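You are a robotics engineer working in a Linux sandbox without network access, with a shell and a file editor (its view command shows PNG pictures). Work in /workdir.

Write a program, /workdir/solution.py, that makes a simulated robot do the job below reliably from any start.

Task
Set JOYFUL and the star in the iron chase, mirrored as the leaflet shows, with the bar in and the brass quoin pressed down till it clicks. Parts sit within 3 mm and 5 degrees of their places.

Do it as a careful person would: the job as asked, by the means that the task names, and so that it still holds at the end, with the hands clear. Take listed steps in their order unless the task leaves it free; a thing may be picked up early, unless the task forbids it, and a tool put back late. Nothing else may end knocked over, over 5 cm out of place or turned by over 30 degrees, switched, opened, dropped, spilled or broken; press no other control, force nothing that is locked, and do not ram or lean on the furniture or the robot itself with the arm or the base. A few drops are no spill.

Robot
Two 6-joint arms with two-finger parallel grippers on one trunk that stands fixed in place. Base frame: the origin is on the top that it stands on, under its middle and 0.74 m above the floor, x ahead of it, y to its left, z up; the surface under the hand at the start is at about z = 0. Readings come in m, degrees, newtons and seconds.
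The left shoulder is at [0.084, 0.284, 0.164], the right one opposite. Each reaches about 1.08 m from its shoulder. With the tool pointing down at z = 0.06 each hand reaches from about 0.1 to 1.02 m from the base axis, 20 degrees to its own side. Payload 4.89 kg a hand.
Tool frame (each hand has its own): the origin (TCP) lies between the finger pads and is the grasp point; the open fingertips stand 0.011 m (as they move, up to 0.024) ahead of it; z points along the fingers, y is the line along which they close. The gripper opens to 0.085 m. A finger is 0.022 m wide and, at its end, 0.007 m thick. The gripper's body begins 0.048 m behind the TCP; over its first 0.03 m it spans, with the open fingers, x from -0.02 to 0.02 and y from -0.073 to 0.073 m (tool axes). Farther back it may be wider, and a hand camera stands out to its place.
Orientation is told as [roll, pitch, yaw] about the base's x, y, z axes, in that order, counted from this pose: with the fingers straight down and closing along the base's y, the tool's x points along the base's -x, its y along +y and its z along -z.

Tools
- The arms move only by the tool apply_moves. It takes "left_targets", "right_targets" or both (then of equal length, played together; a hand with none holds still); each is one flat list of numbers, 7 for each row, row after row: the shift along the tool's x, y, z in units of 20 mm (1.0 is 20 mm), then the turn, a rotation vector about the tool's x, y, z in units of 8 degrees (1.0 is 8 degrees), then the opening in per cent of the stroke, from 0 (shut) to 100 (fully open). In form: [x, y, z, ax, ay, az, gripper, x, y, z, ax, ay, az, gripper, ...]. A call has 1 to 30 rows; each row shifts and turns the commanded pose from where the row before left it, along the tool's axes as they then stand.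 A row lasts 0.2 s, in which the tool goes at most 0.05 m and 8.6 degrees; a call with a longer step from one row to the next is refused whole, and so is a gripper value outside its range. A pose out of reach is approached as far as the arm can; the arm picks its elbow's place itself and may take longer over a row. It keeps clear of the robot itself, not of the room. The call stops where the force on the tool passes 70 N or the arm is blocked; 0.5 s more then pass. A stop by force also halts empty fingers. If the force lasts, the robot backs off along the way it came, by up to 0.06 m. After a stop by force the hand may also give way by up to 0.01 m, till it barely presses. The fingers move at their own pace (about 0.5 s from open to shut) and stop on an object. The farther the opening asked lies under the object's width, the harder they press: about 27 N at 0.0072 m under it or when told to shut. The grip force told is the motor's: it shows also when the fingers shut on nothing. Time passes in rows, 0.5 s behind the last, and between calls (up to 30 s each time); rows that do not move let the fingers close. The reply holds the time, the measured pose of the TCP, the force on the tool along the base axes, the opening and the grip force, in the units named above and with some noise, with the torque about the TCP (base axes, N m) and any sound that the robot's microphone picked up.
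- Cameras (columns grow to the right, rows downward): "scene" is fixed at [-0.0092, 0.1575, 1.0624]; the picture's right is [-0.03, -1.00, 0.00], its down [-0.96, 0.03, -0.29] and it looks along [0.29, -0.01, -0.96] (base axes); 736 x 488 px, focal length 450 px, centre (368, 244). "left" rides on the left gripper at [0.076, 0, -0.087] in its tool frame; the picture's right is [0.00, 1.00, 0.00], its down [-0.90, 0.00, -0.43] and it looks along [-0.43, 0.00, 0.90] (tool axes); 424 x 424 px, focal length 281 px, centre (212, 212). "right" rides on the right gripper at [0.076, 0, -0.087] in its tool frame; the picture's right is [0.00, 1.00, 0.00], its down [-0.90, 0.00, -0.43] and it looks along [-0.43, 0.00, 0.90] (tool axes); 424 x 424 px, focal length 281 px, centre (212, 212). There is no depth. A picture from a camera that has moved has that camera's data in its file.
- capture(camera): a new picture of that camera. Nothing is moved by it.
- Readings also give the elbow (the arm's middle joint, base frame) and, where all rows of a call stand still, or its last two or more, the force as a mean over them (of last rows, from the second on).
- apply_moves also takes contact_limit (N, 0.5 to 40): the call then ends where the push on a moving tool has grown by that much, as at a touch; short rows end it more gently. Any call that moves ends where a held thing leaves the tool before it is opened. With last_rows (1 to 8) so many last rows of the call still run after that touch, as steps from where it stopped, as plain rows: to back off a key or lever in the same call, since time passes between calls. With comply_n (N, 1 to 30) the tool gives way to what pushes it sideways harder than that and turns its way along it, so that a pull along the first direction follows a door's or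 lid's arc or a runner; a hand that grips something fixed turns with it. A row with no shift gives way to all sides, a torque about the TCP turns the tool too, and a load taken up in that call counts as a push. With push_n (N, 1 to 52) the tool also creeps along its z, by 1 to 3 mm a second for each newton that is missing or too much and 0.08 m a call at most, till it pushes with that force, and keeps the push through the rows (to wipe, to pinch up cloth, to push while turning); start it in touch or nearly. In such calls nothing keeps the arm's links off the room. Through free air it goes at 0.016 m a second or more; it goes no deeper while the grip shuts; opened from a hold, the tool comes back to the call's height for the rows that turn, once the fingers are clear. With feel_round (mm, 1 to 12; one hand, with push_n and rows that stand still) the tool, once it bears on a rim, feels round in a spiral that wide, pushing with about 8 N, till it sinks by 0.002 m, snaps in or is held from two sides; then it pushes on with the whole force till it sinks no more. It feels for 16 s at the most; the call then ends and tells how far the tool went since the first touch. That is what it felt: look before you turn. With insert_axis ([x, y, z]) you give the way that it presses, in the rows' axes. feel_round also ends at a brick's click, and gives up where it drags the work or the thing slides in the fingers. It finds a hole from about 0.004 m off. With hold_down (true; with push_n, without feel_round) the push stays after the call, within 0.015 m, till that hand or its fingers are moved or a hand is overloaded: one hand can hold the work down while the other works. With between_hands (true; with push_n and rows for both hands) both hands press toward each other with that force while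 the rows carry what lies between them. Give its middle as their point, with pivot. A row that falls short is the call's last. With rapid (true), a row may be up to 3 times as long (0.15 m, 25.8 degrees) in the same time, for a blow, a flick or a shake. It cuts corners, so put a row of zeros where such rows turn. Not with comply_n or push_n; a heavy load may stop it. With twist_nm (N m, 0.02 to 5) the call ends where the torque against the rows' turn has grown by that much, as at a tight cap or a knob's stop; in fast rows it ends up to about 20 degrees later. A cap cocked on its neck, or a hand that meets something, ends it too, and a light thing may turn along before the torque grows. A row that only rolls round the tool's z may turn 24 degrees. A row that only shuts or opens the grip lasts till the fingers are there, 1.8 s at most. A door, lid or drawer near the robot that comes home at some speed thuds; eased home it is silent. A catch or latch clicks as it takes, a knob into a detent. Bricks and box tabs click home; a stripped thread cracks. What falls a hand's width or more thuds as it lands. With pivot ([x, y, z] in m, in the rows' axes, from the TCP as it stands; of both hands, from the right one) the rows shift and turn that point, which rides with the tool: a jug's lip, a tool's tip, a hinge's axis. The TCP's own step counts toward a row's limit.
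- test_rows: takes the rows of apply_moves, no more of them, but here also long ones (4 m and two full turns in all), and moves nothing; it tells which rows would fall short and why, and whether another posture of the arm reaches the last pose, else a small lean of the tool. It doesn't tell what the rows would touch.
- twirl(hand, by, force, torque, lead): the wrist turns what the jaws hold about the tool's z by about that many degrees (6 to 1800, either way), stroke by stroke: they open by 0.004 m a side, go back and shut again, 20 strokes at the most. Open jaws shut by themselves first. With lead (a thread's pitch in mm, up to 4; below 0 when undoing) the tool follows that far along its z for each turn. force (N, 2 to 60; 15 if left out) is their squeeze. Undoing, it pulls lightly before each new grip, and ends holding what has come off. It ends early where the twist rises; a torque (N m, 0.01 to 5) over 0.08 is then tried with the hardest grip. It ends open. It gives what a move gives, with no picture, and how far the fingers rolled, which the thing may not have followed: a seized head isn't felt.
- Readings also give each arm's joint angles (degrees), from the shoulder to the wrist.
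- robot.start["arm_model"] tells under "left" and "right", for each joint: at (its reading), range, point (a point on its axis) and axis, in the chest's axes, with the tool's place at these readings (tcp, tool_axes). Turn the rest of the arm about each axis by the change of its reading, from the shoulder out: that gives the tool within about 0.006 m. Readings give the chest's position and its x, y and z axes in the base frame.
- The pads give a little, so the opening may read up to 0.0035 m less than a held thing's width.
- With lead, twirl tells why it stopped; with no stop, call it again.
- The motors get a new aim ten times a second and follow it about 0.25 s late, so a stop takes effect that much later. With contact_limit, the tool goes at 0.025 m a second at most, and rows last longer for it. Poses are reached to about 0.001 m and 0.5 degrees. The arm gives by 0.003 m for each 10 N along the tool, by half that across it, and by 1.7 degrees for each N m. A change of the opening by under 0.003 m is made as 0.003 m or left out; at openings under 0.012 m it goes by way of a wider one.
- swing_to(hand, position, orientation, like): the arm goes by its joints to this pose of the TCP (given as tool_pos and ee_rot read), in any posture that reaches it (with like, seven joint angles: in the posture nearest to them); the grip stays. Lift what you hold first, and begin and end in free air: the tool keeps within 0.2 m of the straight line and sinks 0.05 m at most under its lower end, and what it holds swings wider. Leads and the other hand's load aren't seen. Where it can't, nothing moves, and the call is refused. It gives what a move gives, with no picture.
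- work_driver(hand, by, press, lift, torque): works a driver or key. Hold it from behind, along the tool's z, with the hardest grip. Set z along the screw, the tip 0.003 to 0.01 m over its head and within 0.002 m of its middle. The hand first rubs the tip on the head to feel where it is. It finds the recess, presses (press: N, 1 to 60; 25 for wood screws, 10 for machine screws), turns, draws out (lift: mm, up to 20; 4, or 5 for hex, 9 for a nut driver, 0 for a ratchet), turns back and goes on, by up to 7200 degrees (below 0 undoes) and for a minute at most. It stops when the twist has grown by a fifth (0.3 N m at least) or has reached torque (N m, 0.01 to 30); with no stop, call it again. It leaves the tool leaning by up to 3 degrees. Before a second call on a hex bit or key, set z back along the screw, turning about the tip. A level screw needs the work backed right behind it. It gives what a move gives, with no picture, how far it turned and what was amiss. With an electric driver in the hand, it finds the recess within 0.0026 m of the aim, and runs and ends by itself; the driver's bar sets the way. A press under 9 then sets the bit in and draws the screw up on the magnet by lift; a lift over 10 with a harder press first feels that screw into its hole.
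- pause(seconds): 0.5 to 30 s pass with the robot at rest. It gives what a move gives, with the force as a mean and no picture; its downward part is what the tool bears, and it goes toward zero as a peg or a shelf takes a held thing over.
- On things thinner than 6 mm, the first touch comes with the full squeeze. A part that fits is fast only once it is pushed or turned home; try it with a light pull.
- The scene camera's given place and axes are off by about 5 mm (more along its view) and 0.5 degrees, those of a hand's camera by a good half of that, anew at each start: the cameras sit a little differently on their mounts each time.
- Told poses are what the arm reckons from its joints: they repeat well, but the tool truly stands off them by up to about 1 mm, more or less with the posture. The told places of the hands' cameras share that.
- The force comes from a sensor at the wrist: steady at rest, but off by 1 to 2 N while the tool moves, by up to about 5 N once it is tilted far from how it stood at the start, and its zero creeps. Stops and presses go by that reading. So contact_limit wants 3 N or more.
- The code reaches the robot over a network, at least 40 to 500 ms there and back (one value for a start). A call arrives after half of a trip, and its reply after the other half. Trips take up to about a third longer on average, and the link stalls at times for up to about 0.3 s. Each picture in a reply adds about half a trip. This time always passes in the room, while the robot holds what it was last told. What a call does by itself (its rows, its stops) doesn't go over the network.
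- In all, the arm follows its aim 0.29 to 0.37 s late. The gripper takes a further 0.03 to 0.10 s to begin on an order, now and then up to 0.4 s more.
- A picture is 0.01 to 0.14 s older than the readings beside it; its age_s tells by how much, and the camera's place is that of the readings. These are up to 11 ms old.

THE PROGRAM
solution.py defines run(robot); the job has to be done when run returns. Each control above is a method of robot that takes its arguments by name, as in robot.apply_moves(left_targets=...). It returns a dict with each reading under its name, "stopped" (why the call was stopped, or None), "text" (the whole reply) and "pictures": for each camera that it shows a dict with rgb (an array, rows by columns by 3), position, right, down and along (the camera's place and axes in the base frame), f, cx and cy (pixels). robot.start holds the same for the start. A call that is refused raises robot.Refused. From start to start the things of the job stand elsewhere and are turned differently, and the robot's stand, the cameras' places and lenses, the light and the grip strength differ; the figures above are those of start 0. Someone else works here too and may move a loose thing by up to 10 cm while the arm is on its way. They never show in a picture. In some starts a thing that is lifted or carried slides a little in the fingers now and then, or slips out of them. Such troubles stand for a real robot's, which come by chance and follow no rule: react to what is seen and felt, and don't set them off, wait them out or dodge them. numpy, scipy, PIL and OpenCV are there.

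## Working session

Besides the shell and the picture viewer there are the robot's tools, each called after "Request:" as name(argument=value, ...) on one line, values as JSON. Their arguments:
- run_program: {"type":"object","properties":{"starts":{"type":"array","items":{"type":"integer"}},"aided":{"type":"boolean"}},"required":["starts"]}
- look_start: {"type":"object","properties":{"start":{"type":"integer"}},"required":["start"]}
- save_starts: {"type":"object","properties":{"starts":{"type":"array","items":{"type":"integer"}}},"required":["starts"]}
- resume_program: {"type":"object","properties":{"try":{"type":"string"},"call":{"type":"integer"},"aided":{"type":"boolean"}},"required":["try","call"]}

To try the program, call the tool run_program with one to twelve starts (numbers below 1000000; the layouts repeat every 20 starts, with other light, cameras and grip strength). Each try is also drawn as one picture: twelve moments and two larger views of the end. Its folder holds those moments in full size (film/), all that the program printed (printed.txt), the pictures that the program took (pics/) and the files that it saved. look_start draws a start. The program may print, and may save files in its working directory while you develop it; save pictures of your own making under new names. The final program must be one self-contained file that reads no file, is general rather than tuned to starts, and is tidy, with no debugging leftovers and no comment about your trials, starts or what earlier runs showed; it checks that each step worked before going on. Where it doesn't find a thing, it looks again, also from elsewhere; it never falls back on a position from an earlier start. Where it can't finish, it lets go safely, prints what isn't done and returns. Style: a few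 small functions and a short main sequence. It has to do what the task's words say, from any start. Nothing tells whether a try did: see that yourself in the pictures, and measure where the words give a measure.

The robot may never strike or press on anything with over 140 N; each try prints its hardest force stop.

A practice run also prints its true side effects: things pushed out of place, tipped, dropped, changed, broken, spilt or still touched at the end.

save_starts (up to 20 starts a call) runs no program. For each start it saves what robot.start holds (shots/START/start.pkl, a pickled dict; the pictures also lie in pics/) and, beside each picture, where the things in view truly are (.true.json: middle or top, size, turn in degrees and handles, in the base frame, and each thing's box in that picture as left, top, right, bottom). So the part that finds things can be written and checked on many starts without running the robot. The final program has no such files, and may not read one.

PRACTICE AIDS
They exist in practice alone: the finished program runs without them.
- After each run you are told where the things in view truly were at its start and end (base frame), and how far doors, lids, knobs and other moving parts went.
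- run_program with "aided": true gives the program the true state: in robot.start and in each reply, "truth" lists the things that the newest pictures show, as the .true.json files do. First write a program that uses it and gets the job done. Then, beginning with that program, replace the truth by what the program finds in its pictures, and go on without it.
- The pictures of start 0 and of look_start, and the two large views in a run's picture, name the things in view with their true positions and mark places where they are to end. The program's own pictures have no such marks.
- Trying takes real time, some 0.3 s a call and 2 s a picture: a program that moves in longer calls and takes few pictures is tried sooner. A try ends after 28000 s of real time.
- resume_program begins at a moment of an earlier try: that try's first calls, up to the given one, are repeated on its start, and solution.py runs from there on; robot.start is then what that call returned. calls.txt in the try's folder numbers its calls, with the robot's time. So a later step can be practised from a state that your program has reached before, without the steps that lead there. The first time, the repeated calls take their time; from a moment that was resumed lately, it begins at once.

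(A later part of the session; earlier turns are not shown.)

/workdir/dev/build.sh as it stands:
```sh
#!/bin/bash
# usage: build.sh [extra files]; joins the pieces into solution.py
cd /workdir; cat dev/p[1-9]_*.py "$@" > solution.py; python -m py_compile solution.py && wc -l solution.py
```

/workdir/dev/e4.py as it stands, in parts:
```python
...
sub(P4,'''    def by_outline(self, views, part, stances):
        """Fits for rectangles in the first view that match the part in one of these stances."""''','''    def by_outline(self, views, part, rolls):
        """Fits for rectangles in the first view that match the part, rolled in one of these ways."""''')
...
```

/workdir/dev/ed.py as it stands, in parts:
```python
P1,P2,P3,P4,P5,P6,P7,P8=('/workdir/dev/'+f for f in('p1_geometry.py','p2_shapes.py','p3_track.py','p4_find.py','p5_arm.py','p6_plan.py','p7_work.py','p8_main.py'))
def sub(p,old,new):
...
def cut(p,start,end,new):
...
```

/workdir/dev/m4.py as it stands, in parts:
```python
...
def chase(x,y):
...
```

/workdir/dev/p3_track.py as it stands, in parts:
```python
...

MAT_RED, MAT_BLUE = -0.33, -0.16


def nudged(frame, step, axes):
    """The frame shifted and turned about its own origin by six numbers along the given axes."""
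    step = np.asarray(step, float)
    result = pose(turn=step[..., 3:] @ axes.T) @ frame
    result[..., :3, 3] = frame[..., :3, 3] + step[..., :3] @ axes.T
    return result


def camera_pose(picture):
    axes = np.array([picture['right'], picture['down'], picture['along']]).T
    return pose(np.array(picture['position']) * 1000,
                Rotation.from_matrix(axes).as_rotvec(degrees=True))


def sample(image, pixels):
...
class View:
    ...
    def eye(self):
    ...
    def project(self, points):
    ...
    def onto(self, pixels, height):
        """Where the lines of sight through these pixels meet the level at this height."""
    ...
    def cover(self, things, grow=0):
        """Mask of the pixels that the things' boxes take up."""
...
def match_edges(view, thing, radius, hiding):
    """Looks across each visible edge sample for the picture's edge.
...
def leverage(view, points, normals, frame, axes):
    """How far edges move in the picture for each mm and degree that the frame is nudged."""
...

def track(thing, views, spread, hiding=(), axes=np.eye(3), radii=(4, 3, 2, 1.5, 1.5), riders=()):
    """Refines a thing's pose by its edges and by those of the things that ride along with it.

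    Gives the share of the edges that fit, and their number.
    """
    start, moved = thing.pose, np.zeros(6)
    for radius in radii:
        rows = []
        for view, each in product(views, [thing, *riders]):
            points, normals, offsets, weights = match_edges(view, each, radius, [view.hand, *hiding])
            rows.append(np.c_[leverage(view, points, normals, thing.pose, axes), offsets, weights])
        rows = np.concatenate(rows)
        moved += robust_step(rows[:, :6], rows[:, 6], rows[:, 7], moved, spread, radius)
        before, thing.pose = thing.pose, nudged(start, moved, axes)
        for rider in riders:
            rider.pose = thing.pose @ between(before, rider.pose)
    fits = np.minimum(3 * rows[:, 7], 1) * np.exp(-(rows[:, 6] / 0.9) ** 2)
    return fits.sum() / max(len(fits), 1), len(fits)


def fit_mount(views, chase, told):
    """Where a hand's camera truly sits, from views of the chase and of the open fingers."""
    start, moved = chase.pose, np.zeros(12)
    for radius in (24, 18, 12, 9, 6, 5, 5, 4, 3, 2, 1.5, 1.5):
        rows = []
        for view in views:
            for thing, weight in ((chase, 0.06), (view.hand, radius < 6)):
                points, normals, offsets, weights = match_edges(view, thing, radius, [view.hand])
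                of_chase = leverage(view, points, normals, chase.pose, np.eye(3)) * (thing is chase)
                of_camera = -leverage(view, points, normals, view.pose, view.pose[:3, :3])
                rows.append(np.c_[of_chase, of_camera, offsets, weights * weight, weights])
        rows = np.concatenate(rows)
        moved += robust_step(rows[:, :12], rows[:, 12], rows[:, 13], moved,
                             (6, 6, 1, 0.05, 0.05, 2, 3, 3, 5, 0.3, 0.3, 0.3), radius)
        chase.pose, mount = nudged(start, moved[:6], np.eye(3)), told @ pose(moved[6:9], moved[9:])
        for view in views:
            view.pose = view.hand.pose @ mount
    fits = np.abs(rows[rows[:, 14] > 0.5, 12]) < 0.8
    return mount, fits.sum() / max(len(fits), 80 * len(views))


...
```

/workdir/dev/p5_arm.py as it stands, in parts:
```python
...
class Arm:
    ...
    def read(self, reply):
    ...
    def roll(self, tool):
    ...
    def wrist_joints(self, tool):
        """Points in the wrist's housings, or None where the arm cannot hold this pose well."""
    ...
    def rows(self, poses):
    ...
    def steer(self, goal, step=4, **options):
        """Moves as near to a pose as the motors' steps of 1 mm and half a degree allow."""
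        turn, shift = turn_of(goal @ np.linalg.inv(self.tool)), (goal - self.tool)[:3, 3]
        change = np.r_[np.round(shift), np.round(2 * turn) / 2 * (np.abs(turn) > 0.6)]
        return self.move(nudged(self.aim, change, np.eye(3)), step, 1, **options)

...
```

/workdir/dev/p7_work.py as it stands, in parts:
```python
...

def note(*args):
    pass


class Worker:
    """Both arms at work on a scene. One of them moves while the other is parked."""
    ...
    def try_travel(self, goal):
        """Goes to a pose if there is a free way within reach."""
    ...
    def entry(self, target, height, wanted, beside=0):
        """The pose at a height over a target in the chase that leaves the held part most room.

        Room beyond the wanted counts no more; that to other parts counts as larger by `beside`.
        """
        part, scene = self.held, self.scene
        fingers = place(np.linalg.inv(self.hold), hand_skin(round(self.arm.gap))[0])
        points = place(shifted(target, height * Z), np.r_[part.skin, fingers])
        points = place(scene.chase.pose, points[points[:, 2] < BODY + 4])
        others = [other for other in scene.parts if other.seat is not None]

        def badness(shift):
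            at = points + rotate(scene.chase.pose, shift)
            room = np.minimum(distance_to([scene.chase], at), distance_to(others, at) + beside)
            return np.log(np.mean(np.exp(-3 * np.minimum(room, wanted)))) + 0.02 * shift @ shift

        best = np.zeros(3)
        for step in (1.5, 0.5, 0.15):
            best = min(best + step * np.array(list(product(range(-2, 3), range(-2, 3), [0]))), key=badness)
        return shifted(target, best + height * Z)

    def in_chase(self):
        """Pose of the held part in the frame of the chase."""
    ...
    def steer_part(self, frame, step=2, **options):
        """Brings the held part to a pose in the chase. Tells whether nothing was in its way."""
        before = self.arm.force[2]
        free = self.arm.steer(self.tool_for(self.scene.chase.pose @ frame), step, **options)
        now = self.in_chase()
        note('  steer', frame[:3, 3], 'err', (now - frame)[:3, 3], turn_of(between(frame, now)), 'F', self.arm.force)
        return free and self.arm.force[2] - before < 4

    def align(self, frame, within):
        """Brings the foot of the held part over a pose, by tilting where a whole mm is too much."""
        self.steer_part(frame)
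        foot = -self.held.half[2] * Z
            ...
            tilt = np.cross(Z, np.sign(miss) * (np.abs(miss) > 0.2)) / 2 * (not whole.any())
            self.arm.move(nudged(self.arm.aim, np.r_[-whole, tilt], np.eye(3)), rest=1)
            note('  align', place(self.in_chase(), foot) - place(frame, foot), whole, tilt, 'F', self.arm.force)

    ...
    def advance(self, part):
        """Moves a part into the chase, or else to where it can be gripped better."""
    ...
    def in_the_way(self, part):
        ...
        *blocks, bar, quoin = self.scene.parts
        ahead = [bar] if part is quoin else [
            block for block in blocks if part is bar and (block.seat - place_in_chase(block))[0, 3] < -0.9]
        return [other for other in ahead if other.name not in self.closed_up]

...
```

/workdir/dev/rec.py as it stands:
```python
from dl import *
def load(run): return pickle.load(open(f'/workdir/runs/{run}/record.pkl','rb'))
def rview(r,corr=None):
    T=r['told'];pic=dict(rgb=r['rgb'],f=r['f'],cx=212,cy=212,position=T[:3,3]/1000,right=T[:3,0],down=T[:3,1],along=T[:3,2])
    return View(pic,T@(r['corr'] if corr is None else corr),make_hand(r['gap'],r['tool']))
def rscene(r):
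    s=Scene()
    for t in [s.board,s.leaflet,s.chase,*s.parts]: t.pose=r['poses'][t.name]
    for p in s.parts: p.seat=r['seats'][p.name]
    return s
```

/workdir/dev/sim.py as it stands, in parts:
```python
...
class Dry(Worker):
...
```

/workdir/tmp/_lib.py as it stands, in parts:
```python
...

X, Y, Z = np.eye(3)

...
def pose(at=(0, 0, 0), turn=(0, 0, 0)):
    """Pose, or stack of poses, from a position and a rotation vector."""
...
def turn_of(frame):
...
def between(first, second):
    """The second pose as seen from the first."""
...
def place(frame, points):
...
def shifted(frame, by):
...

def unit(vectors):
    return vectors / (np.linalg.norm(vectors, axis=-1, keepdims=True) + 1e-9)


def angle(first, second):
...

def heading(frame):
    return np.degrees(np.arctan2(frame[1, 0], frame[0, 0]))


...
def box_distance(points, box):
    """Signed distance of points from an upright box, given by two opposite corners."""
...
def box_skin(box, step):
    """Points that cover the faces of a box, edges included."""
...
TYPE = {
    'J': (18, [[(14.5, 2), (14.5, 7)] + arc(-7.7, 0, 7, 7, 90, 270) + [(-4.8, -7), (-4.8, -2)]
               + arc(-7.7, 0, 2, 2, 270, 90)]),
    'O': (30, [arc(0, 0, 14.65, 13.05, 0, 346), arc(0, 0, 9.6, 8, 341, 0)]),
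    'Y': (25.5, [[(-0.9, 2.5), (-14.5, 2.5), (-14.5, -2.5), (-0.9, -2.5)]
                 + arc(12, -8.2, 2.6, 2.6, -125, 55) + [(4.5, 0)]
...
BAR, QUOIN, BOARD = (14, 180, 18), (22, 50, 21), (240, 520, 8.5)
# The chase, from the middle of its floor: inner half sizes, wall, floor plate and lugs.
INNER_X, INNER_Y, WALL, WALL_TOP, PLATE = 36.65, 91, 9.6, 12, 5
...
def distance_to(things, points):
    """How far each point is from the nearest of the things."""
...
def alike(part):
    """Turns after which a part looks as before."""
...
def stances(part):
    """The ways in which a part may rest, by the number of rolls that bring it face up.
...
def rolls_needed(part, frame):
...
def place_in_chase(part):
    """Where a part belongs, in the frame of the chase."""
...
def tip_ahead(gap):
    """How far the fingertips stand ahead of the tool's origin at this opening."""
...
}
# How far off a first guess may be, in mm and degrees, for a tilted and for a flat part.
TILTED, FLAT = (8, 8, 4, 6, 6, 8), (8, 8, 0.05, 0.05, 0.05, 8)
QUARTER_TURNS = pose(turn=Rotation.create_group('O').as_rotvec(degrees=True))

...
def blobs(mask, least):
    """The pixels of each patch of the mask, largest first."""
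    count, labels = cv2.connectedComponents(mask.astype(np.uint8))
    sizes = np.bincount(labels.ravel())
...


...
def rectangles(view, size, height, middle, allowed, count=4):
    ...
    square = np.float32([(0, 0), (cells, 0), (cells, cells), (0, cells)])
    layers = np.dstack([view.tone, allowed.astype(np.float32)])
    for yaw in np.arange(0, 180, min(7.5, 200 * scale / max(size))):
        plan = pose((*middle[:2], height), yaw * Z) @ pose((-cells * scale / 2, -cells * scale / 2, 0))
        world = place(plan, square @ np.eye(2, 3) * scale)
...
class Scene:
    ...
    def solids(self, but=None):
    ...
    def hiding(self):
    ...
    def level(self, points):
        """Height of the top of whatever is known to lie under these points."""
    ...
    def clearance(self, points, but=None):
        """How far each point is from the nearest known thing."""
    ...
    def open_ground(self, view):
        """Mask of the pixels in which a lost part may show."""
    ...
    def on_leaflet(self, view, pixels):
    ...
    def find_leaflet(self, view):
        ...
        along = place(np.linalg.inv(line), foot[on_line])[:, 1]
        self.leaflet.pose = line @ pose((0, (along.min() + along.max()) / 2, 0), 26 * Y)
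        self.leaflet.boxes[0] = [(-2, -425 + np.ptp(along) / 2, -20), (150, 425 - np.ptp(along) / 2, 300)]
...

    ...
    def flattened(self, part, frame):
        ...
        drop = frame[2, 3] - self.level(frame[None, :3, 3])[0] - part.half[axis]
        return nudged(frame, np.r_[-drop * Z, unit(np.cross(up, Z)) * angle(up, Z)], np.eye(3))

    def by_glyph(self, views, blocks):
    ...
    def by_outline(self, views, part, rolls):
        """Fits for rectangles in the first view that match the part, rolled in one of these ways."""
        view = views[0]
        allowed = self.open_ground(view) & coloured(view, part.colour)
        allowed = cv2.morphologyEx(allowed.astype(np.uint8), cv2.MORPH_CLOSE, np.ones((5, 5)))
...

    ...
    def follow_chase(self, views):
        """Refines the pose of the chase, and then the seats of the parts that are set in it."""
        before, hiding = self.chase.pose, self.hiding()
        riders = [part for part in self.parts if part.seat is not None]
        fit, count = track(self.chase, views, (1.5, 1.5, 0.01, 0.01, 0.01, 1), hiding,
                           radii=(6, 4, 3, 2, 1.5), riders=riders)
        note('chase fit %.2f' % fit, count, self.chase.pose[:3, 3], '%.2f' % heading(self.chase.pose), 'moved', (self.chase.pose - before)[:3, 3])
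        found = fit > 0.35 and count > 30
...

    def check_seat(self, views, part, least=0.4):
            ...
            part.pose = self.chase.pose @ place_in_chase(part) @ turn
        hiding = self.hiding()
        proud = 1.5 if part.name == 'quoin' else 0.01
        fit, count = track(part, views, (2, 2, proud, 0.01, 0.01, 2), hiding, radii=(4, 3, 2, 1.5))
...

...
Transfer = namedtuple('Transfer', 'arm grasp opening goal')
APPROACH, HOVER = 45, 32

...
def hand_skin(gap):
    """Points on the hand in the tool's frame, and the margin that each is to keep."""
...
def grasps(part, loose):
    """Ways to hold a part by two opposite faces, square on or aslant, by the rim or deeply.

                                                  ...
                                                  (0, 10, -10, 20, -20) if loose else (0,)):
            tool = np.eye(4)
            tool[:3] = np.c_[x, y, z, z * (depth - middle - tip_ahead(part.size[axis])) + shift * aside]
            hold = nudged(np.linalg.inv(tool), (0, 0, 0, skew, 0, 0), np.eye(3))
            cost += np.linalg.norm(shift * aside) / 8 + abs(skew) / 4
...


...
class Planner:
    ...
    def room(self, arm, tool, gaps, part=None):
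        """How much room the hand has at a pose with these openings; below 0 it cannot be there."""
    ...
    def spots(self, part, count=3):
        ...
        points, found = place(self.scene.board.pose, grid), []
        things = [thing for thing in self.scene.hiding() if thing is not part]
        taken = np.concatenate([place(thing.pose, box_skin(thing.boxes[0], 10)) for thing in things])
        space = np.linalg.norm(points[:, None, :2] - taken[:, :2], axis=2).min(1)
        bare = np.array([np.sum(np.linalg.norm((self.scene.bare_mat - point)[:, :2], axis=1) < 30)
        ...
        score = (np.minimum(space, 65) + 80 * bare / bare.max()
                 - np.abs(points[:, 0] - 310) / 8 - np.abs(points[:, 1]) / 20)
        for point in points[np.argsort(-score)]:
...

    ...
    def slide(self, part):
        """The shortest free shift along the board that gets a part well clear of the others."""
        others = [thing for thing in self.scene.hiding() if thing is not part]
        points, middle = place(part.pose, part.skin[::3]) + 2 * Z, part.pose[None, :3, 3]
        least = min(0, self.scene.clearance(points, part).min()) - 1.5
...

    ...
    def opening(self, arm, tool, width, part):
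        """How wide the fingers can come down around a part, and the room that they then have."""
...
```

```bash
cd /workdir/dev; export OMP_NUM_THREADS=1; cat dl.py; cat > w8.py <<'E'
from sim import *
R=load('029_start103');r=R[55];S=rscene(r)
np.set_printoptions(precision=2,suppress=True)
S.bare_mat=place(S.board.pose,box_skin([(-120,-260,0),(120,260,0)],4))
print('leaflet',S.leaflet.pose[:3,3],heading(S.leaflet.pose),'board',S.board.pose[:3,3],heading(S.board.pose))
bar=S.parts[7];print(bar.pose, rolls_needed(bar,bar.pose))
w=Dry(3,S)
turns=[t for t in alike(bar) if (bar.pose@t)[2,2]>0];bar.pose=bar.pose@turns[0]
for arm in w.arms:
  for g in grasps(bar,False):
    tool=bar.pose@np.linalg.inv(g.hold)
    if angle(tool[:3,2],-Z)<40:
        pts,m=hand_skin(round(g.width+7));P=place(tool,pts)
        print(arm.side,g.hold[:3,3],'lean %.0f'%angle(tool[:3,2],-Z),w.planner.opening(arm,tool,g.width,bar),[(t.name,round((distance_to([t],P)-m).min(),1)) for t in S.solids(bar)[:3]], arm.wrist_joints(tool) is None)
E
python w8.py | head -50
```

```text
import sys,glob,pickle,json,time,re
src=''.join(open(f).read() for f in sorted(glob.glob('/workdir/dev/p[1-9]_*.py')))
import os
if open('/workdir/tmp/_lib.py').read()!=src:
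    open(f'/workdir/tmp/_lib{os.getpid()}','w').write(src);os.replace(f'/workdir/tmp/_lib{os.getpid()}','/workdir/tmp/_lib.py')
sys.path.insert(0,'/workdir/tmp')
from _lib import *
import _lib
np.set_printoptions(suppress=True,linewidth=200,precision=2)
def truth(s):
    T={}
    for c in('scene','left','right'):
        for t in json.load(open(f'/workdir/shots/{s%20}/pics/000_{c}.true.json'))['things']:
            n=t['name'];k=n.split()[1].upper() if n.startswith('letter ') else 'star' if 'star' in n else n.split()[-1];T[k]=t
    return T
def mkview(o,corr=np.eye(4)):
    tool=camera_pose(o['pic'])@np.linalg.inv(o['mount'])
    return View(o['pic'],camera_pose(o['pic'])@corr,make_hand(o['gap'],tool))
def draw(view,things,sc=2,boxes=(),crop=None):
    im=cv2.resize(view.rgb[:,:,::-1].astype('u1'),None,fx=sc,fy=sc,interpolation=cv2.INTER_CUBIC)
    for t in things:
        if t.pose is None or not len(t.edges):continue
        P,n,off,w=match_edges(view,t,1.5,[view.hand]+[k for k in things if k.pose is not None and k.name!='hand'])
        for p,o,k in zip(view.project(P),off,w):
            cv2.circle(im,tuple(((p+.5)*sc*8-4).round().astype(int)),8,(0,255,0) if k>.2 and abs(o)<.7 else (0,0,255) if k>.2 else (255,0,255),-1,cv2.LINE_AA,3)
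    for t in boxes:
        for b in t.boxes:
            uv=view.project(place(t.pose,corners(b)));h=cv2.convexHull(np.clip((uv+.5)*sc,-9e3,9e3).astype('i4'));cv2.polylines(im,[h],True,(255,255,0),1)
    if im.shape[0]==im.shape[1]: im=im[::-1,::-1].copy()
    return im
def sheet(ims,cols,out='/workdir/tmp/a.png'):
    h=max(i.shape[0] for i in ims);w=max(i.shape[1] for i in ims)
    ims=[cv2.copyMakeBorder(i,0,h-i.shape[0],0,w-i.shape[1],0) for i in ims]
    ims=ims+[ims[0]*0]*(-len(ims)%cols);cv2.imwrite(out,np.vstack([np.hstack(ims[i:i+cols]) for i in range(0,len(ims),cols)]))
def runview(run,name,corr=np.eye(4),gap=85):
    f=f'/workdir/runs/{run}/pics/{name}';j=json.load(open(f+'.json'));pic=dict(j);pic['rgb']=cv2.imread(f+'.png')[:,:,::-1]
    return pic
import _lib as L
leaflet [454.96   0.11   0.  ] -0.5 board [265.39 -75.88   8.5 ] 0.03222045674920082
[[  0.93  -0.11   0.35 394.76]
 [  0.12   0.99   0.   -59.38]
 [ -0.35   0.04   0.94  14.93]
 [  0.     0.     0.     1.  ]] 0
right [ 0.   0.  24.4] lean 34 (np.float64(21.0), np.float64(-6.912351828426836)) [('table', np.float64(4.5)), ('board', np.float64(5.7)), ('leaflet', np.float64(-6.9))] False
right [-2.5  0.  24.4] lean 34 (np.float64(21.0), np.float64(-6.769254587491503)) [('table', np.float64(3.4)), ('board', np.float64(4.6)), ('leaflet', np.float64(-6.8))] False
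right [ 2.5  0.  24.4] lean 34 (np.float64(21.0), np.float64(-7.055449069362169)) [('table', np.float64(5.5)), ('board', np.float64(6.8)), ('leaflet', np.float64(-7.1))] False
right [ 0.    0.   27.79] lean 34 (np.float64(21.0), np.float64(-6.419345887237341)) [('table', np.float64(7.3)), ('board', np.float64(8.5)), ('leaflet', np.float64(-6.4))] False
right [-2.5   0.   27.79] lean 34 (np.float64(21.0), np.float64(-6.276248646302065)) [('table', np.float64(6.2)), ('board', np.float64(7.4)), ('leaflet', np.float64(-6.3))] False
right [ 2.5   0.   27.79] lean 34 (np.float64(21.0), np.float64(-6.562443128172674)) [('table', np.float64(8.4)), ('board', np.float64(9.6)), ('leaflet', np.float64(-6.6))] False
right [ 0.    0.   29.79] lean 34 (np.float64(21.0), np.float64(-6.128684543166116)) [('table', np.float64(8.9)), ('board', np.float64(10.1)), ('leaflet', np.float64(-6.1))] False
right [-2.5   0.   29.79] lean 34 (np.float64(21.0), np.float64(-5.985587302230783)) [('table', np.float64(7.8)), ('board', np.float64(9.0)), ('leaflet', np.float64(-6.0))] False
right [ 2.5   0.   29.79] lean 34 (np.float64(21.0), np.float64(-6.2717817841013925)) [('table', np.float64(10.0)), ('board', np.float64(11.2)), ('leaflet', np.float64(-6.3))] False
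right [-0.   0.  24.4] lean 24 (np.float64(21.0), np.float64(-8.5838592868854)) [('table', np.float64(7.0)), ('board', np.float64(8.2)), ('leaflet', np.float64(-8.6))] False
right [-2.5  0.  24.4] lean 24 (np.float64(21.0), np.float64(-8.351602101794356)) [('table', np.float64(6.5)), ('board', np.float64(7.7)), ('leaflet', np.float64(-8.4))] False
right [ 2.5  0.  24.4] lean 24 (np.float64(21.0), np.float64(-8.816116471976386)) [('table', np.float64(7.5)), ('board', np.float64(8.8)), ('leaflet', np.float64(-8.8))] False
right [-0.    0.   26.72] lean 24 (np.float64(21.0), np.float64(-8.2928662150901)) [('table', np.float64(9.1)), ('board', np.float64(10.4)), ('leaflet', np.float64(-8.3))] False
right [-2.5   0.   26.72] lean 24 (np.float64(21.0), np.float64(-8.060609029999057)) [('table', np.float64(8.6)), ('board', np.float64(9.8)), ('leaflet', np.float64(-8.1))] False
right [ 2.5   0.   26.72] lean 24 (np.float64(21.0), np.float64(-8.525123400181087)) [('table', np.float64(9.7)), ('board', np.float64(10.9)), ('leaflet', np.float64(-8.5))] False
right [-0.    0.   28.72] lean 24 (np.float64(21.0), np.float64(-8.041737949152377)) [('table', np.float64(11.0)), ('board', np.float64(12.2)), ('leaflet', np.float64(-8.0))] False
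right [-2.5   0.   28.72] lean 24 (np.float64(21.0), np.float64(-7.809480764061277)) [('table', np.float64(10.4)), ('board', np.float64(11.7)), ('leaflet', np.float64(-7.8))] False
right [ 2.5   0.   28.72] lean 24 (np.float64(21.0), np.float64(-8.273995134243421)) [('table', np.float64(11.5)), ('board', np.float64(12.7)), ('leaflet', np.float64(-8.3))] False
right [-0.   0.  24.4] lean 20 (np.float64(21.0), np.float64(-11.915269901361057)) [('table', np.float64(8.9)), ('board', np.float64(10.2)), ('leaflet', np.float64(-11.9))] False
right [-2.5  0.  24.4] lean 20 (np.float64(21.0), np.float64(-11.609680715455)) [('table', np.float64(9.0)), ('board', np.float64(10.2)), ('leaflet', np.float64(-11.6))] False
right [ 2.5  0.  24.4] lean 20 (np.float64(21.0), np.float64(-12.220859087266945)) [('table', np.float64(8.8)), ('board', np.float64(10.1)), ('leaflet', np.float64(-12.2))] False
right [-0.   0.  26.4] lean 20 (np.float64(21.0), np.float64(-11.720788690746474)) [('table', np.float64(10.8)), ('board', np.float64(12.1)), ('leaflet', np.float64(-11.7))] False
right [-2.5  0.  26.4] lean 20 (np.float64(21.0), np.float64(-11.41519950484053)) [('table', np.float64(10.9)), ('board', np.float64(12.2)), ('leaflet', np.float64(-11.4))] False
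right [ 2.5  0.  26.4] lean 20 (np.float64(21.0), np.float64(-12.026377876652361)) [('table', np.float64(10.7)), ('board', np.float64(12.1)), ('leaflet', np.float64(-12.0))] False
right [-0.   0.  28.4] lean 20 (np.float64(21.0), np.float64(-11.526307479256843)) [('table', np.float64(12.7)), ('board', np.float64(14.1)), ('leaflet', np.float64(-11.5))] False
right [-2.5  0.  28.4] lean 20 (np.float64(21.0), np.float64(-11.220718293350899)) [('table', np.float64(12.7)), ('board', np.float64(14.1)), ('leaflet', np.float64(-11.2))] False
right [ 2.5  0.  28.4] lean 20 (np.float64(21.0), np.float64(-11.831896665162787)) [('table', np.float64(12.6)), ('board', np.float64(14.0)), ('leaflet', np.float64(-11.8))] False
right [-0.   0.  24.4] lean 26 (np.float64(21.0), np.float64(-15.872834622371158)) [('table', np.float64(6.2)), ('board', np.float64(7.4)), ('leaflet', np.float64(-15.9))] False
right [-2.5  0.  24.4] lean 26 (np.float64(21.0), np.float64(-15.514738833659862)) [('table', np.float64(6.9)), ('board', np.float64(8.1)), ('leaflet', np.float64(-15.5))] False
right [ 2.5  0.  24.4] lean 26 (np.float64(21.0), np.float64(-16.230930411082625)) [('table', np.float64(5.5)), ('board', np.float64(6.8)), ('leaflet', np.float64(-16.2))] False
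right [ 0.    0.   26.72] lean 26 (np.float64(21.0), np.float64(-15.72847776691259)) [('table', np.float64(8.3)), ('board', np.float64(9.6)), ('leaflet', np.float64(-15.7))] False
right [-2.5   0.   26.72] lean 26 (np.float64(21.0), np.float64(-15.37038197820118)) [('table', np.float64(9.0)), ('board', np.float64(10.2)), ('leaflet', np.float64(-15.4))] False
right [ 2.5   0.   26.72] lean 26 (np.float64(21.0), np.float64(-16.086573555624)) [('table', np.float64(7.6)), ('board', np.float64(8.9)), ('leaflet', np.float64(-16.1))] False
right [-0.    0.   28.72] lean 26 (np.float64(21.0), np.float64(-15.603897183038612)) [('table', np.float64(10.1)), ('board', np.float64(11.4)), ('leaflet', np.float64(-15.6))] False
right [-2.5   0.   28.72] lean 26 (np.float64(21.0), np.float64(-15.245801394327259)) [('table', np.float64(10.8)), ('board', np.float64(12.1)), ('leaflet', np.float64(-15.2))] False
right [ 2.5   0.   28.72] lean 26 (np.float64(21.0), np.float64(-15.961992971749964)) [('table', np.float64(9.4)), ('board', np.float64(10.7)), ('leaflet', np.float64(-16.0))] False
right [ 0.   0.  24.4] lean 38 (np.float64(21.0), np.float64(-20.064827880009943)) [('table', np.float64(3.7)), ('board', np.float64(5.0)), ('leaflet', np.float64(-20.1))] False
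right [-2.5  0.  24.4] lean 38 (np.float64(21.0), np.float64(-19.678629124712472)) [('table', np.float64(5.0)), ('board', np.float64(6.2)), ('leaflet', np.float64(-19.7))] False
right [ 2.5  0.  24.4] lean 38 (np.float64(21.0), np.float64(-20.4510266353073)) [('table', np.float64(2.5)), ('board', np.float64(3.7)), ('leaflet', np.float64(-20.5))] False
right [ 0.    0.   27.79] lean 38 (np.float64(21.0), np.float64(-19.986482607775372)) [('table', np.float64(6.4)), ('board', np.float64(7.6)), ('leaflet', np.float64(-20.0))] False
right [-2.5   0.   27.79] lean 38 (np.float64(21.0), np.float64(-19.600283852478015)) [('table', np.float64(7.7)), ('board', np.float64(8.9)), ('leaflet', np.float64(-19.6))] False
right [ 2.5   0.   27.79] lean 38 (np.float64(21.0), np.float64(-20.37268136307273)) [('table', np.float64(5.2)), ('board', np.float64(6.4)), ('leaflet', np.float64(-20.4))] False
right [ 0.    0.   29.79] lean 38 (np.float64(21.0), np.float64(-19.94029261242889)) [('table', np.float64(8.0)), ('board', np.float64(9.3)), ('leaflet', np.float64(-19.9))] False
right [-2.5   0.   29.79] lean 38 (np.float64(21.0), np.float64(-19.554093857131534)) [('table', np.float64(9.3)), ('board', np.float64(10.5)), ('leaflet', np.float64(-19.6))] False
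right [ 2.5   0.   29.79] lean 38 (np.float64(21.0), np.float64(-20.326491367726305)) [('table', np.float64(6.8)), ('board', np.float64(8.0)), ('leaflet', np.float64(-20.3))] FalseTraceback (most recent call last):
  File "/workdir/dev/w8.py", line 14, in <module>
    print(arm.side,g.hold[:3,3],'lean %.0f'%angle(tool[:3,2],-Z),w.planner.opening(arm,tool,g.width,bar),[(t.name,round((distance_to([t],P)-m).min(),1)) for t in S.solids(bar)[:3]], arm.wrist_joints(tool) is None)
    ~~~~~^^^^^^^^^^^^^^^^^^^^^^^^^^^^^^^^^^^^^^^^^^^^^^^^^^^^^^^^^^^^^^^^^^^^^^^^^^^^^^^^^^^^^^^^^^^^^^^^^^^^^^^^^^^^^^^^^^^^^^^^^^^^^^^^^^^^^^^^^^^^^^^^^^^^^^^^^^^^^^^^^^^^^^^^^^^^^^^^^^^^^^^^^^^^^^^^^^^^^^^^^^^^
BrokenPipeError: [Errno 32] Broken pipe
```

```bash
cd /workdir/dev; export OMP_NUM_THREADS=1; cat ed.py; python - <<'E'
from ed import *
sub(P6,"""        others = [thing for thing in self.scene.hiding() if thing is not part]
        points, middle =""","""        others = [thing for thing in [self.scene.leaflet] + self.scene.hiding() if thing is not part]
        points, middle =""")
E
cat > w8.py <<'E'
from sim import *
R=load('029_start103')
for k in (55,62,66,69):
  r=R[k];S=rscene(r)
  S.bare_mat=place(S.board.pose,box_skin([(-120,-260,0),(120,260,0)],4))
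  bar=S.parts[7]
  if bar.pose is None: print(k,'none');continue
  print(k,bar.pose[:3,3])
  w=Dry(3,S);t=time.time()
  print('slide',w.planner.slide(bar))
  w.drag=lambda p:None
  for _ in range(3):
    if bar.seat is None: w.advance(bar)
  print(w.out,time.time()-t)
E
python w8.py
```

```text
P1,P2,P3,P4,P5,P6,P7,P8=('/workdir/dev/'+f for f in('p1_geometry.py','p2_shapes.py','p3_track.py','p4_find.py','p5_arm.py','p6_plan.py','p7_work.py','p8_main.py'))
def sub(p,old,new):
    s=open(p).read();assert s.count(old)==1,(p,old,s.count(old));open(p,'w').write(s.replace(old,new))
def cut(p,start,end,new):
    s=open(p).read();assert s.count(start)==1,(p,start,s.count(start));i=s.index(start);j=s.index(end,i) if end else len(s);open(p,'w').write(s[:i]+new+s[j:])
55 [394.76 -59.38  14.93]
slide None
['bar:r2/20,w19+14>stage', 'bar:r0/18,w14+14'] 8.626877784729004
62 [440.83   6.73   9.  ]
slide [-28.97   7.8    0.  ]
['bar:r19/20,w19+7>stage', 'bar:r0/18,w14+14'] 13.565440654754639
66 none
69 none
```

```bash
cd /workdir/dev; cat > final.py <<'E'
import glob,re,ast
src=''.join(open(f).read() for f in sorted(glob.glob('/workdir/dev/p[1-9]_*.py')))
src=src.replace('def note(*args):\n    pass\n\n\n','')
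src=''.join(l for l in src.splitlines(True) if not re.match(r'\s*(if heard: )?note\(',l))
assert 'note(' not in src
ast.parse(src)
open('/workdir/tmp/final.py','w').write(src)
for i,l in enumerate(src.splitlines(),1):
    if len(l)>100: print(i,len(l),l)
print(len(src.splitlines()))
E
python final.py; python -m pyflakes ../tmp/final.py 2>&1 | head; python -m pycodestyle --version 2>&1 | head -1; python -m black --version 2>&1 | head -1
```

```text
132 101     """Samples along an edge: point, direction, both faces' normals and the way to the light side."""
379 101                     cv2.fillConvexPoly(mask, cv2.convexHull(np.int32(self.project(points) + 0.5)), 1)
414 101     profile = np.mean([sample(view.light, across + t * tangents) for t in (-1.5, -0.5, 0.5, 1.5)], 0)
455 101             points, normals, offsets, weights = match_edges(view, each, radius, [view.hand, *hiding])
488 101     """A part's pose in the tool's frame once the pads have centred it and turned it flat to them."""
491 102     return nudged(hold, np.r_[0, -hold[1, 3], 0, unit(np.cross(face, Y)) * angle(face, Y)], np.eye(3))
501 102         fit, count = track(part, [view], (2, 0.05, 1, 0.02, 3, 0.05), hiding, axes, (6, 4, 3, 2, 1.5))
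502 105         fits.append((fit * (count > 15) - 0.015 * np.linalg.norm((part.pose - start)[:3, 3]), part.pose))
532 101     return [np.argwhere(labels == i)[:, ::-1] for i in np.argsort(-sizes) if i and sizes[i] >= least]
563 103         plan = pose((*middle[:2], height), yaw * Z) @ pose((-cells * scale / 2, -cells * scale / 2, 0))
569 103         slopes = [np.sqrt(cv2.transform(cv2.Sobel(flat, -1, 1 - i, i) ** 2, np.array([[1., 1, 1, 0]])))
609 101     points = place(part.pose, np.r_[box_skin([-part.half * 0.7, part.half * 0.7], 6), part.top[::3]])
709 103         return near & ~view.cover([view.hand], 1) & ~view.cover(known) & ~self.on_leaflet(view, pixels)
746 106         self.leaflet.boxes[0] = [(-2, -425 + np.ptp(along) / 2, -20), (150, 425 - np.ptp(along) / 2, 300)]
758 105                 fit, count = track(self.chase, [view], (6, 6, 4, 0.01, 0.01, 3), radii=(6, 4, 3, 2, 1.5))
821 101         """Fits for rectangles in the first view that match the part, rolled in one of these ways."""
827 101             for frame in rectangles(view, size[:2], size[2] + 6, view.onto(view.centre, 0), allowed):
892 102             fit, count = track(part, views, (0.2, 0.2, 0.01, 0.01, 0.01, 0.2), hiding, radii=(2, 1.5))
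977 103         """For a tool at this point and direction: its wrist, the wrist's axis and the arm's normal."""
1033 101         """Goes through the poses, one to a row. Tells whether it got there without being stopped."""
1104 104             tool[:3] = np.c_[x, y, z, z * (depth - middle - tip_ahead(part.size[axis])) + shift * aside]
1132 103         distances = np.minimum(self.scene.clearance(points, part), box_distance(points, arm.other_arm))
1156 101         taken = np.concatenate([place(thing.pose, box_skin(thing.boxes[0], 10)) for thing in things])
1174 101             if ((abs(frame[0, 2]) < 0.5 or part.name == 'bar') and self.scene.level(points).min() > 1
1180 101         others = [thing for thing in [self.scene.leaflet] + self.scene.hiding() if thing is not part]
1202 104                 grasp, stir = grasps(part, loose)[i], 3 * max(0, self.setbacks - 1) * self.dice.random()
1214 105                 cost += abs(arm.roll(tool) - arm.roll(end)) / 300 + max(0, abs(arm.roll(end)) - 140) / 15
1426 107             best = min(best + step * np.array(list(product(range(-2, 3), range(-2, 3), [0]))), key=badness)
1454 101         """Lowers the held part straight down to a height in the chase, unless it meets something."""
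1460 101         """Lowers the held part, by sight, first beside the other parts and then within the walls."""
1469 102             self.align(shifted(self.entry(target, 4, 2, beside=name in TYPE), aside + 10 * Z), within)
1550 107             block for block in blocks if part is bar and (block.seat - place_in_chase(block))[0, 3] < -0.9]
1621 111             if self.planner.room(arm, tool, [arm.gap], part) > 0 and self.try_travel(shifted(tool, HOVER * Z)):
1683
python3.13: No module named pyflakes
python3.13: No module named pycodestyle
python3.13: No module named black
```

```bash
cd /workdir/dev; rm -rf bak3; mkdir bak3; cp p[1-9]_*.py bak3/; python - <<'E'
from ed import *
sub(P2,"Samples along an edge: point, direction, both faces' normals and the way to the light side.","Samples along an edge: point, direction, both faces' normals, way to the lighter side.")
sub(P3,"""                    cv2.fillConvexPoly(mask, cv2.convexHull(np.int32(self.project(points) + 0.5)), 1)
""","""                    hull = cv2.convexHull(np.int32(self.project(points) + 0.5))
                    cv2.fillConvexPoly(mask, hull, 1)
""")
sub(P3,"""    profile = np.mean([sample(view.light, across + t * tangents) for t in (-1.5, -0.5, 0.5, 1.5)], 0)
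""","""    profile = np.mean([sample(view.light, across + t * tangents) for t in np.arange(-1.5, 2)], 0)
""")
sub(P3,"""            points, normals, offsets, weights = match_edges(view, each, radius, [view.hand, *hiding])
            rows.append(np.c_[leverage(view, points, normals, thing.pose, axes), offsets, weights])
""","""            in_front = [view.hand, *hiding]
            points, normals, offsets, weights = match_edges(view, each, radius, in_front)
            rows.append(np.c_[leverage(view, points, normals, thing.pose, axes), offsets, weights])
""")
sub(P3,"A part's pose in the tool's frame once the pads have centred it and turned it flat to them.","A part's pose in the tool's frame once the pads have centred it and turned it flat.")
sub(P3,"""    return nudged(hold, np.r_[0, -hold[1, 3], 0, unit(np.cross(face, Y)) * angle(face, Y)], np.eye(3))
""","""    return nudged(hold, np.r_[-hold[1, 3] * Y, turn_onto(face, Y)])
""")
sub(P1,"""def heading(frame):""",'''def turn_onto(first, second):
    """The shortest turn that takes one direction to another."""
    return unit(np.cross(first, second)) * angle(first, second)


def heading(frame):''')
sub(P4,"""        return nudged(frame, np.r_[-drop * Z, unit(np.cross(up, Z)) * angle(up, Z)], np.eye(3))
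""","""        return nudged(frame, np.r_[-drop * Z, turn_onto(up, Z)])
""")
# nudged belongs to the geometry, with the base's axes by default
cut(P3,"def nudged(frame","def camera_pose","")
sub(P1,"""def unit(vectors):""",'''def nudged(frame, step, axes=BASE_AXES):
    """The frame shifted and turned about its own origin by six numbers along the given axes."""
    step = np.asarray(step, float)
    result = pose(turn=step[..., 3:] @ axes.T) @ frame
    result[..., :3, 3] = frame[..., :3, 3] + step[..., :3] @ axes.T
    return result


def unit(vectors):''')
sub(P1,"X, Y, Z = np.eye(3)","X, Y, Z = BASE_AXES = np.eye(3)")
sub(P3,"hiding=(), axes=np.eye(3), radii","hiding=(), axes=BASE_AXES, radii")
sub(P3,"leverage(view, points, normals, chase.pose, np.eye(3))","leverage(view, points, normals, chase.pose, BASE_AXES)")
sub(P3,"nudged(start, moved[:6], np.eye(3))","nudged(start, moved[:6])")
sub(P5,"nudged(self.aim, change, np.eye(3))","nudged(self.aim, change)")
sub(P6,"nudged(np.linalg.inv(tool), (0, 0, 0, skew, 0, 0), np.eye(3))","nudged(np.linalg.inv(tool), (0, 0, 0, skew, 0, 0))")
sub(P7,"nudged(self.arm.aim, np.r_[-whole, tilt], np.eye(3))","nudged(self.arm.aim, np.r_[-whole, tilt])")
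sub(P3,"""        fit, count = track(part, [view], (2, 0.05, 1, 0.02, 3, 0.05), hiding, axes, (6, 4, 3, 2, 1.5))
        fits.append((fit * (count > 15) - 0.015 * np.linalg.norm((part.pose - start)[:3, 3]), part.pose))
""","""        fit, count = track(part, [view], (2, 0.05, 1, 0.02, 3, 0.05), hiding, axes, WIDE_SEARCH)
        slid = np.linalg.norm((part.pose - start)[:3, 3])
        fits.append((fit * (count > 15) - 0.015 * slid, part.pose))
""")
sub(P3,"""MAT_RED, MAT_BLUE = -0.33, -0.16
""","""MAT_RED, MAT_BLUE = -0.33, -0.16
# How far, in pixels, an edge is looked for in each round of a fit from a rough guess.
WIDE_SEARCH = (6, 4, 3, 2, 1.5)
""")
sub(P4,"""    return [np.argwhere(labels == i)[:, ::-1] for i in np.argsort(-sizes) if i and sizes[i] >= least]
""","""    return [np.argwhere(labels == i)[:, ::-1]
            for i in np.argsort(-sizes) if i and sizes[i] >= least]
""")
sub(P4,"""        plan = pose((*middle[:2], height), yaw * Z) @ pose((-cells * scale / 2, -cells * scale / 2, 0))
""","""        plan = pose((*middle[:2], height), yaw * Z) @ pose(-cells * scale / 2 * (X + Y))
""")
sub(P4,"""        slopes = [np.sqrt(cv2.transform(cv2.Sobel(flat, -1, 1 - i, i) ** 2, np.array([[1., 1, 1, 0]])))
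                  for i in (0, 1)]
""","""        slopes = [np.sqrt(cv2.transform(cv2.Sobel(flat, -1, 1 - i, i) ** 2, sum_of_colours))
                  for i in (0, 1)]
""")
sub(P4,"""    layers = np.dstack([view.tone, allowed.astype(np.float32)])
""","""    layers = np.dstack([view.tone, allowed.astype(np.float32)])
    sum_of_colours = np.array([[1., 1, 1, 0]])
""")
sub(P4,"""    points = place(part.pose, np.r_[box_skin([-part.half * 0.7, part.half * 0.7], 6), part.top[::3]])
""","""    core = box_skin([-part.half * 0.7, part.half * 0.7], 6)
    points = place(part.pose, np.r_[core, part.top[::3]])
""")
sub(P4,"""        return near & ~view.cover([view.hand], 1) & ~view.cover(known) & ~self.on_leaflet(view, pixels)
""","""        taken = view.cover([view.hand], 1) | view.cover(known) | self.on_leaflet(view, pixels)
        return near & ~taken
""")
sub(P4,"""        self.leaflet.boxes[0] = [(-2, -425 + np.ptp(along) / 2, -20), (150, 425 - np.ptp(along) / 2, 300)]
""","""        may_reach = LEAFLET_WIDTH - np.ptp(along) / 2
        self.leaflet.boxes[0] = [(-2, -may_reach, -20), (150, may_reach, 300)]
""")
sub(P4,"(along.min() + along.max()) / 2, 0), 26 * Y)","(along.min() + along.max()) / 2, 0), LEAFLET_LEAN * Y)")
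sub(P2,"""# The chase, from the middle""","""LEAFLET_WIDTH, LEAFLET_LEAN = 425, 26
# The chase, from the middle""")
sub(P4,"""                fit, count = track(self.chase, [view], (6, 6, 4, 0.01, 0.01, 3), radii=(6, 4, 3, 2, 1.5))
""","""                fit, count = track(self.chase, [view], (6, 6, 4, 0.01, 0.01, 3), radii=WIDE_SEARCH)
""")
sub(P4,"radii=(6, 4, 3, 2, 1.5), riders=riders)","radii=WIDE_SEARCH, riders=riders)")
sub(P4,"Fits for rectangles in the first view that match the part, rolled in one of these ways.","Fits for rectangles in the first view that match the part in one of these stances.")
sub(P4,"""        view = views[0]
        allowed = self.open_ground(view) & coloured""","""        view, middle = views[0], views[0].onto(views[0].centre, 0)
        allowed = self.open_ground(view) & coloured""")
sub(P4,"size[2] + 6, view.onto(view.centre, 0), allowed)","size[2] + 6, middle, allowed)")
sub(P4,"""            fit, count = track(part, views, (0.2, 0.2, 0.01, 0.01, 0.01, 0.2), hiding, radii=(2, 1.5))
""","""            fit, count = track(part, views, SEATED, hiding, radii=(2, 1.5))
""")
sub(P4,"""# How far off a first guess may be, in mm and degrees, for a tilted and for a flat part.
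TILTED, FLAT = (8, 8, 4, 6, 6, 8), (8, 8, 0.05, 0.05, 0.05, 8)
""","""# How far off a first guess may be, in mm and degrees, for a tilted, a flat and a seated part.
TILTED, FLAT = (8, 8, 4, 6, 6, 8), (8, 8, 0.05, 0.05, 0.05, 8)
SEATED = (0.2, 0.2, 0.01, 0.01, 0.01, 0.2)
""")
sub(P5,"For a tool at this point and direction: its wrist, the wrist's axis and the arm's normal.","For a tool at this point and direction: wrist, wrist's axis and normal of the arm.")
sub(P5,"Goes through the poses, one to a row. Tells whether it got there without being stopped.","Goes through the poses, one to a row. Tells whether it got there unhindered.")
sub(P6,"""            tool = np.eye(4)
            tool[:3] = np.c_[x, y, z, z * (depth - middle - tip_ahead(part.size[axis])) + shift * aside]
""","""            tool, ahead = np.eye(4), depth - middle - tip_ahead(part.size[axis])
            tool[:3] = np.c_[x, y, z, ahead * z + shift * aside]
""")
sub(P6,"""        distances = np.minimum(self.scene.clearance(points, part), box_distance(points, arm.other_arm))
""","""        distances = np.minimum(self.scene.clearance(points, part),
                               box_distance(points, arm.other_arm))
""")
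sub(P6,"""        things = [thing for thing in self.scene.hiding() if thing is not part]
        taken = np.concatenate([place(thing.pose, box_skin(thing.boxes[0], 10)) for thing in things])
""","""        taken = np.concatenate([place(thing.pose, box_skin(thing.boxes[0], 10))
                                for thing in self.scene.hiding() if thing is not part])
""")
sub(P6,"np.abs(points[:, 0] - 310) / 8","np.abs(points[:, 0] - HANDY_REACH) / 8")
sub(P6,"APPROACH, HOVER = 45, 32","""# How far back the hand begins an approach, and how high it lifts a part before it carries it.
APPROACH, HOVER = 45, 32
# How far ahead of the trunk both hands can lean furthest in every direction.
HANDY_REACH = 310""")
sub(P6,"""            if ((abs(frame[0, 2]) < 0.5 or part.name == 'bar') and self.scene.level(points).min() > 1
                    and self.scene.clearance(points + 8 * Z, part).min() > 7):
""","""            handy = abs(frame[0, 2]) < 0.5 or part.name == 'bar'
            if (handy and self.scene.level(points).min() > 1
                    and self.scene.clearance(points + 8 * Z, part).min() > 7):
""")
sub(P6,"""        others = [thing for thing in [self.scene.leaflet] + self.scene.hiding() if thing is not part]
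""","""        others = [thing for thing in self.scene.hiding() if thing is not part]
        others.append(self.scene.leaflet)
""")
sub(P6,"""                grasp, stir = grasps(part, loose)[i], 3 * max(0, self.setbacks - 1) * self.dice.random()
""","""                grasp = grasps(part, loose)[i]
                stir = 3 * max(0, self.setbacks - 1) * self.dice.random()
""")
sub(P6,"""                cost += abs(arm.roll(tool) - arm.roll(end)) / 300 + max(0, abs(arm.roll(end)) - 140) / 15
""","""                cost += abs(arm.roll(tool) - arm.roll(end)) / 300
                cost += max(0, abs(arm.roll(end)) - 140) / 15
""")
sub(P7,"""        best = np.zeros(3)
        for step in (1.5, 0.5, 0.15):
            best = min(best + step * np.array(list(product(range(-2, 3), range(-2, 3), [0]))), key=badness)
""","""        best, grid = np.zeros(3), np.array(list(product(range(-2, 3), range(-2, 3), [0])))
        for step in (1.5, 0.5, 0.15):
            best = min(best + step * grid, key=badness)
""")
sub(P7,"Lowers the held part straight down to a height in the chase, unless it meets something.","Lowers the held part straight to a height in the chase, unless it meets something.")
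sub(P7,"Lowers the held part, by sight, first beside the other parts and then within the walls.","Lowers the held part by sight, first beside the other parts, then within the walls.")
sub(P7,"""            self.align(shifted(self.entry(target, 4, 2, beside=name in TYPE), aside + 10 * Z), within)
""","""            entry = self.entry(target, 4, 2, beside=name in TYPE)
            self.align(shifted(entry, aside + 10 * Z), within)
""")
sub(P7,"""        ahead = [bar] if part is quoin else [
            block for block in blocks if part is bar and (block.seat - place_in_chase(block))[0, 3] < -0.9]
""","""        ahead = [bar] if part is quoin else []
        if part is bar:
            ahead = [block for block in blocks if (block.seat - place_in_chase(block))[0, 3] < -0.9]
""")
sub(P7,"""            if self.planner.room(arm, tool, [arm.gap], part) > 0 and self.try_travel(shifted(tool, HOVER * Z)):
""","""            if (self.planner.room(arm, tool, [arm.gap], part) > 0
                    and self.try_travel(shifted(tool, HOVER * Z))):
""")
E
python final.py; grep -n "np.eye(3)" p[1-9]_*.py
```

```text
1711
p1_geometry.py:15:X, Y, Z = BASE_AXES = np.eye(3)
p6_plan.py:35:        y = sign * np.eye(3)[axis]
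p6_plan.py:36:        z = rotate(pose(turn=turn * y), np.eye(3)[axis - 1])
```

```bash
cd /workdir/dev; export OMP_NUM_THREADS=1; python - <<'E'
from ed import *
sub(P6,"y = sign * np.eye(3)[axis]","y = sign * BASE_AXES[axis]")
sub(P6,"np.eye(3)[axis - 1]","BASE_AXES[axis - 1]")
E
python final.py; cat > unused.py <<'E'
import ast,re,collections
src=open('/workdir/tmp/final.py').read();t=ast.parse(src)
words=collections.Counter(re.findall(r'[A-Za-z_]\w*',src))
for n in ast.walk(t):
    if isinstance(n,(ast.FunctionDef,ast.ClassDef)) and words[n.name]<2: print('unused def',n.name)
    if isinstance(n,ast.Attribute) and isinstance(n.ctx,ast.Store):
        if not any(isinstance(m,ast.Attribute) and m.attr==n.attr and isinstance(m.ctx,ast.Load) for m in ast.walk(t)): print('unused attr',n.attr)
    if isinstance(n,ast.FunctionDef):
        st={m.id for m in ast.walk(n) if isinstance(m,ast.Name) and isinstance(m.ctx,ast.Store)}|{a.arg for a in n.args.args}
        ld={m.id for m in ast.walk(n) if isinstance(m,ast.Name) and isinstance(m.ctx,ast.Load)}
        u=st-ld-{'_','self'}
        if u: print('unused in',n.name,u)
        if n.end_lineno-n.lineno>26: print('long',n.name,n.end_lineno-n.lineno)
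for n in t.body:
    if isinstance(n,ast.Assign):
        for m in ast.walk(n):
            if isinstance(m,ast.Name) and isinstance(m.ctx,ast.Store) and words[m.id]<2: print('unused const',m.id)
E
python unused.py; python sim.py 0 3 10 12 16 2>&1 | cut -c1-250
```

```text
1711
long match_edges 29
unused in blobs {'count'}
long rectangles 31
unused def run
unused in follow_chase {'before'}
long transfers 27
unused in steer_part {'now'}
long close_up 29
0 J:r0/0,w18+14 O:r20/0,w36+14 Y:l30/15,w36+14 F:l0/0,w36+14 U:l0/0,w36+14 L:l0/0,w36+14 star:l0/0,w36+14 bar:l15/23,w14+14 quoin:l0/0,w50+14 t7
3 J:r0/0,w36+14 O:r0/0,w36+14 Y:r0/0,w36+14 F:r0/0,w36+14 U:r0/0,w36+14 L:r0/0,w36+14 star:r0/0,w36+14 bar:r2/20,w19+14>stage bar:r0/18,w14+14 quoin:r0/0,w50+14 t12
10 J:r0/0,w36+14>stage J:r30/60,w36+14>stage J:r0/0,w18+14 O:r15/15,w36+14 Y:r0/0,w36+14 F:r0/0,w36+14 U:r0/0,w36+14 L:r0/0,w36+14 star:r0/0,w36+14 bar:r0/18,w14+14 quoin:r0/0,w50+14 t6
12 J:r0/0,w36+14 O:r30/30,w36+14 Y:r0/0,w36+14 F:r0/0,w36+14 U:r0/0,w36+14 L:r0/0,w36+14 star:r0/0,w36+14 bar:r0/18,w14+14 quoin:r0/0,w50+14 t4
16 J:r0/0,w36+14 O:r0/0,w36+14 Y:r0/0,w36+14 F:r0/0,w36+14 U:r15/15,w36+14 L:r0/0,w36+14 star:r0/0,w36+14 bar:r0/18,w14+14 quoin:r0/0,w50+14 t5
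```

```bash
cd /workdir/dev; export OMP_NUM_THREADS=1; python - <<'E'
from ed import *
sub(P4,"    count, labels = cv2.connectedComponents","    _, labels = cv2.connectedComponents")
sub(P4,"        before, hiding = self.chase.pose, self.hiding()\n        riders","        hiding = self.hiding()\n        riders")
sub(P4,", 'moved', (self.chase.pose - before)[:3, 3])",")")
sub(P7,"""        now = self.in_chase()
        note('  steer', frame[:3, 3], 'err', (now - frame)[:3, 3], turn_of(between(frame, now)), 'F', self.arm.force)
""","""        note('  steer', frame[:3, 3], 'err', (self.in_chase() - frame)[:3, 3], turn_of(between(frame, self.in_chase())), 'F', self.arm.force)
""")
E
python final.py; python unused.py; cd ..; bash dev/build.sh dev/x_run.py
```

```text
1710
long match_edges 29
long rectangles 31
unused def run
long transfers 27
long close_up 29
1765 solution.py
```

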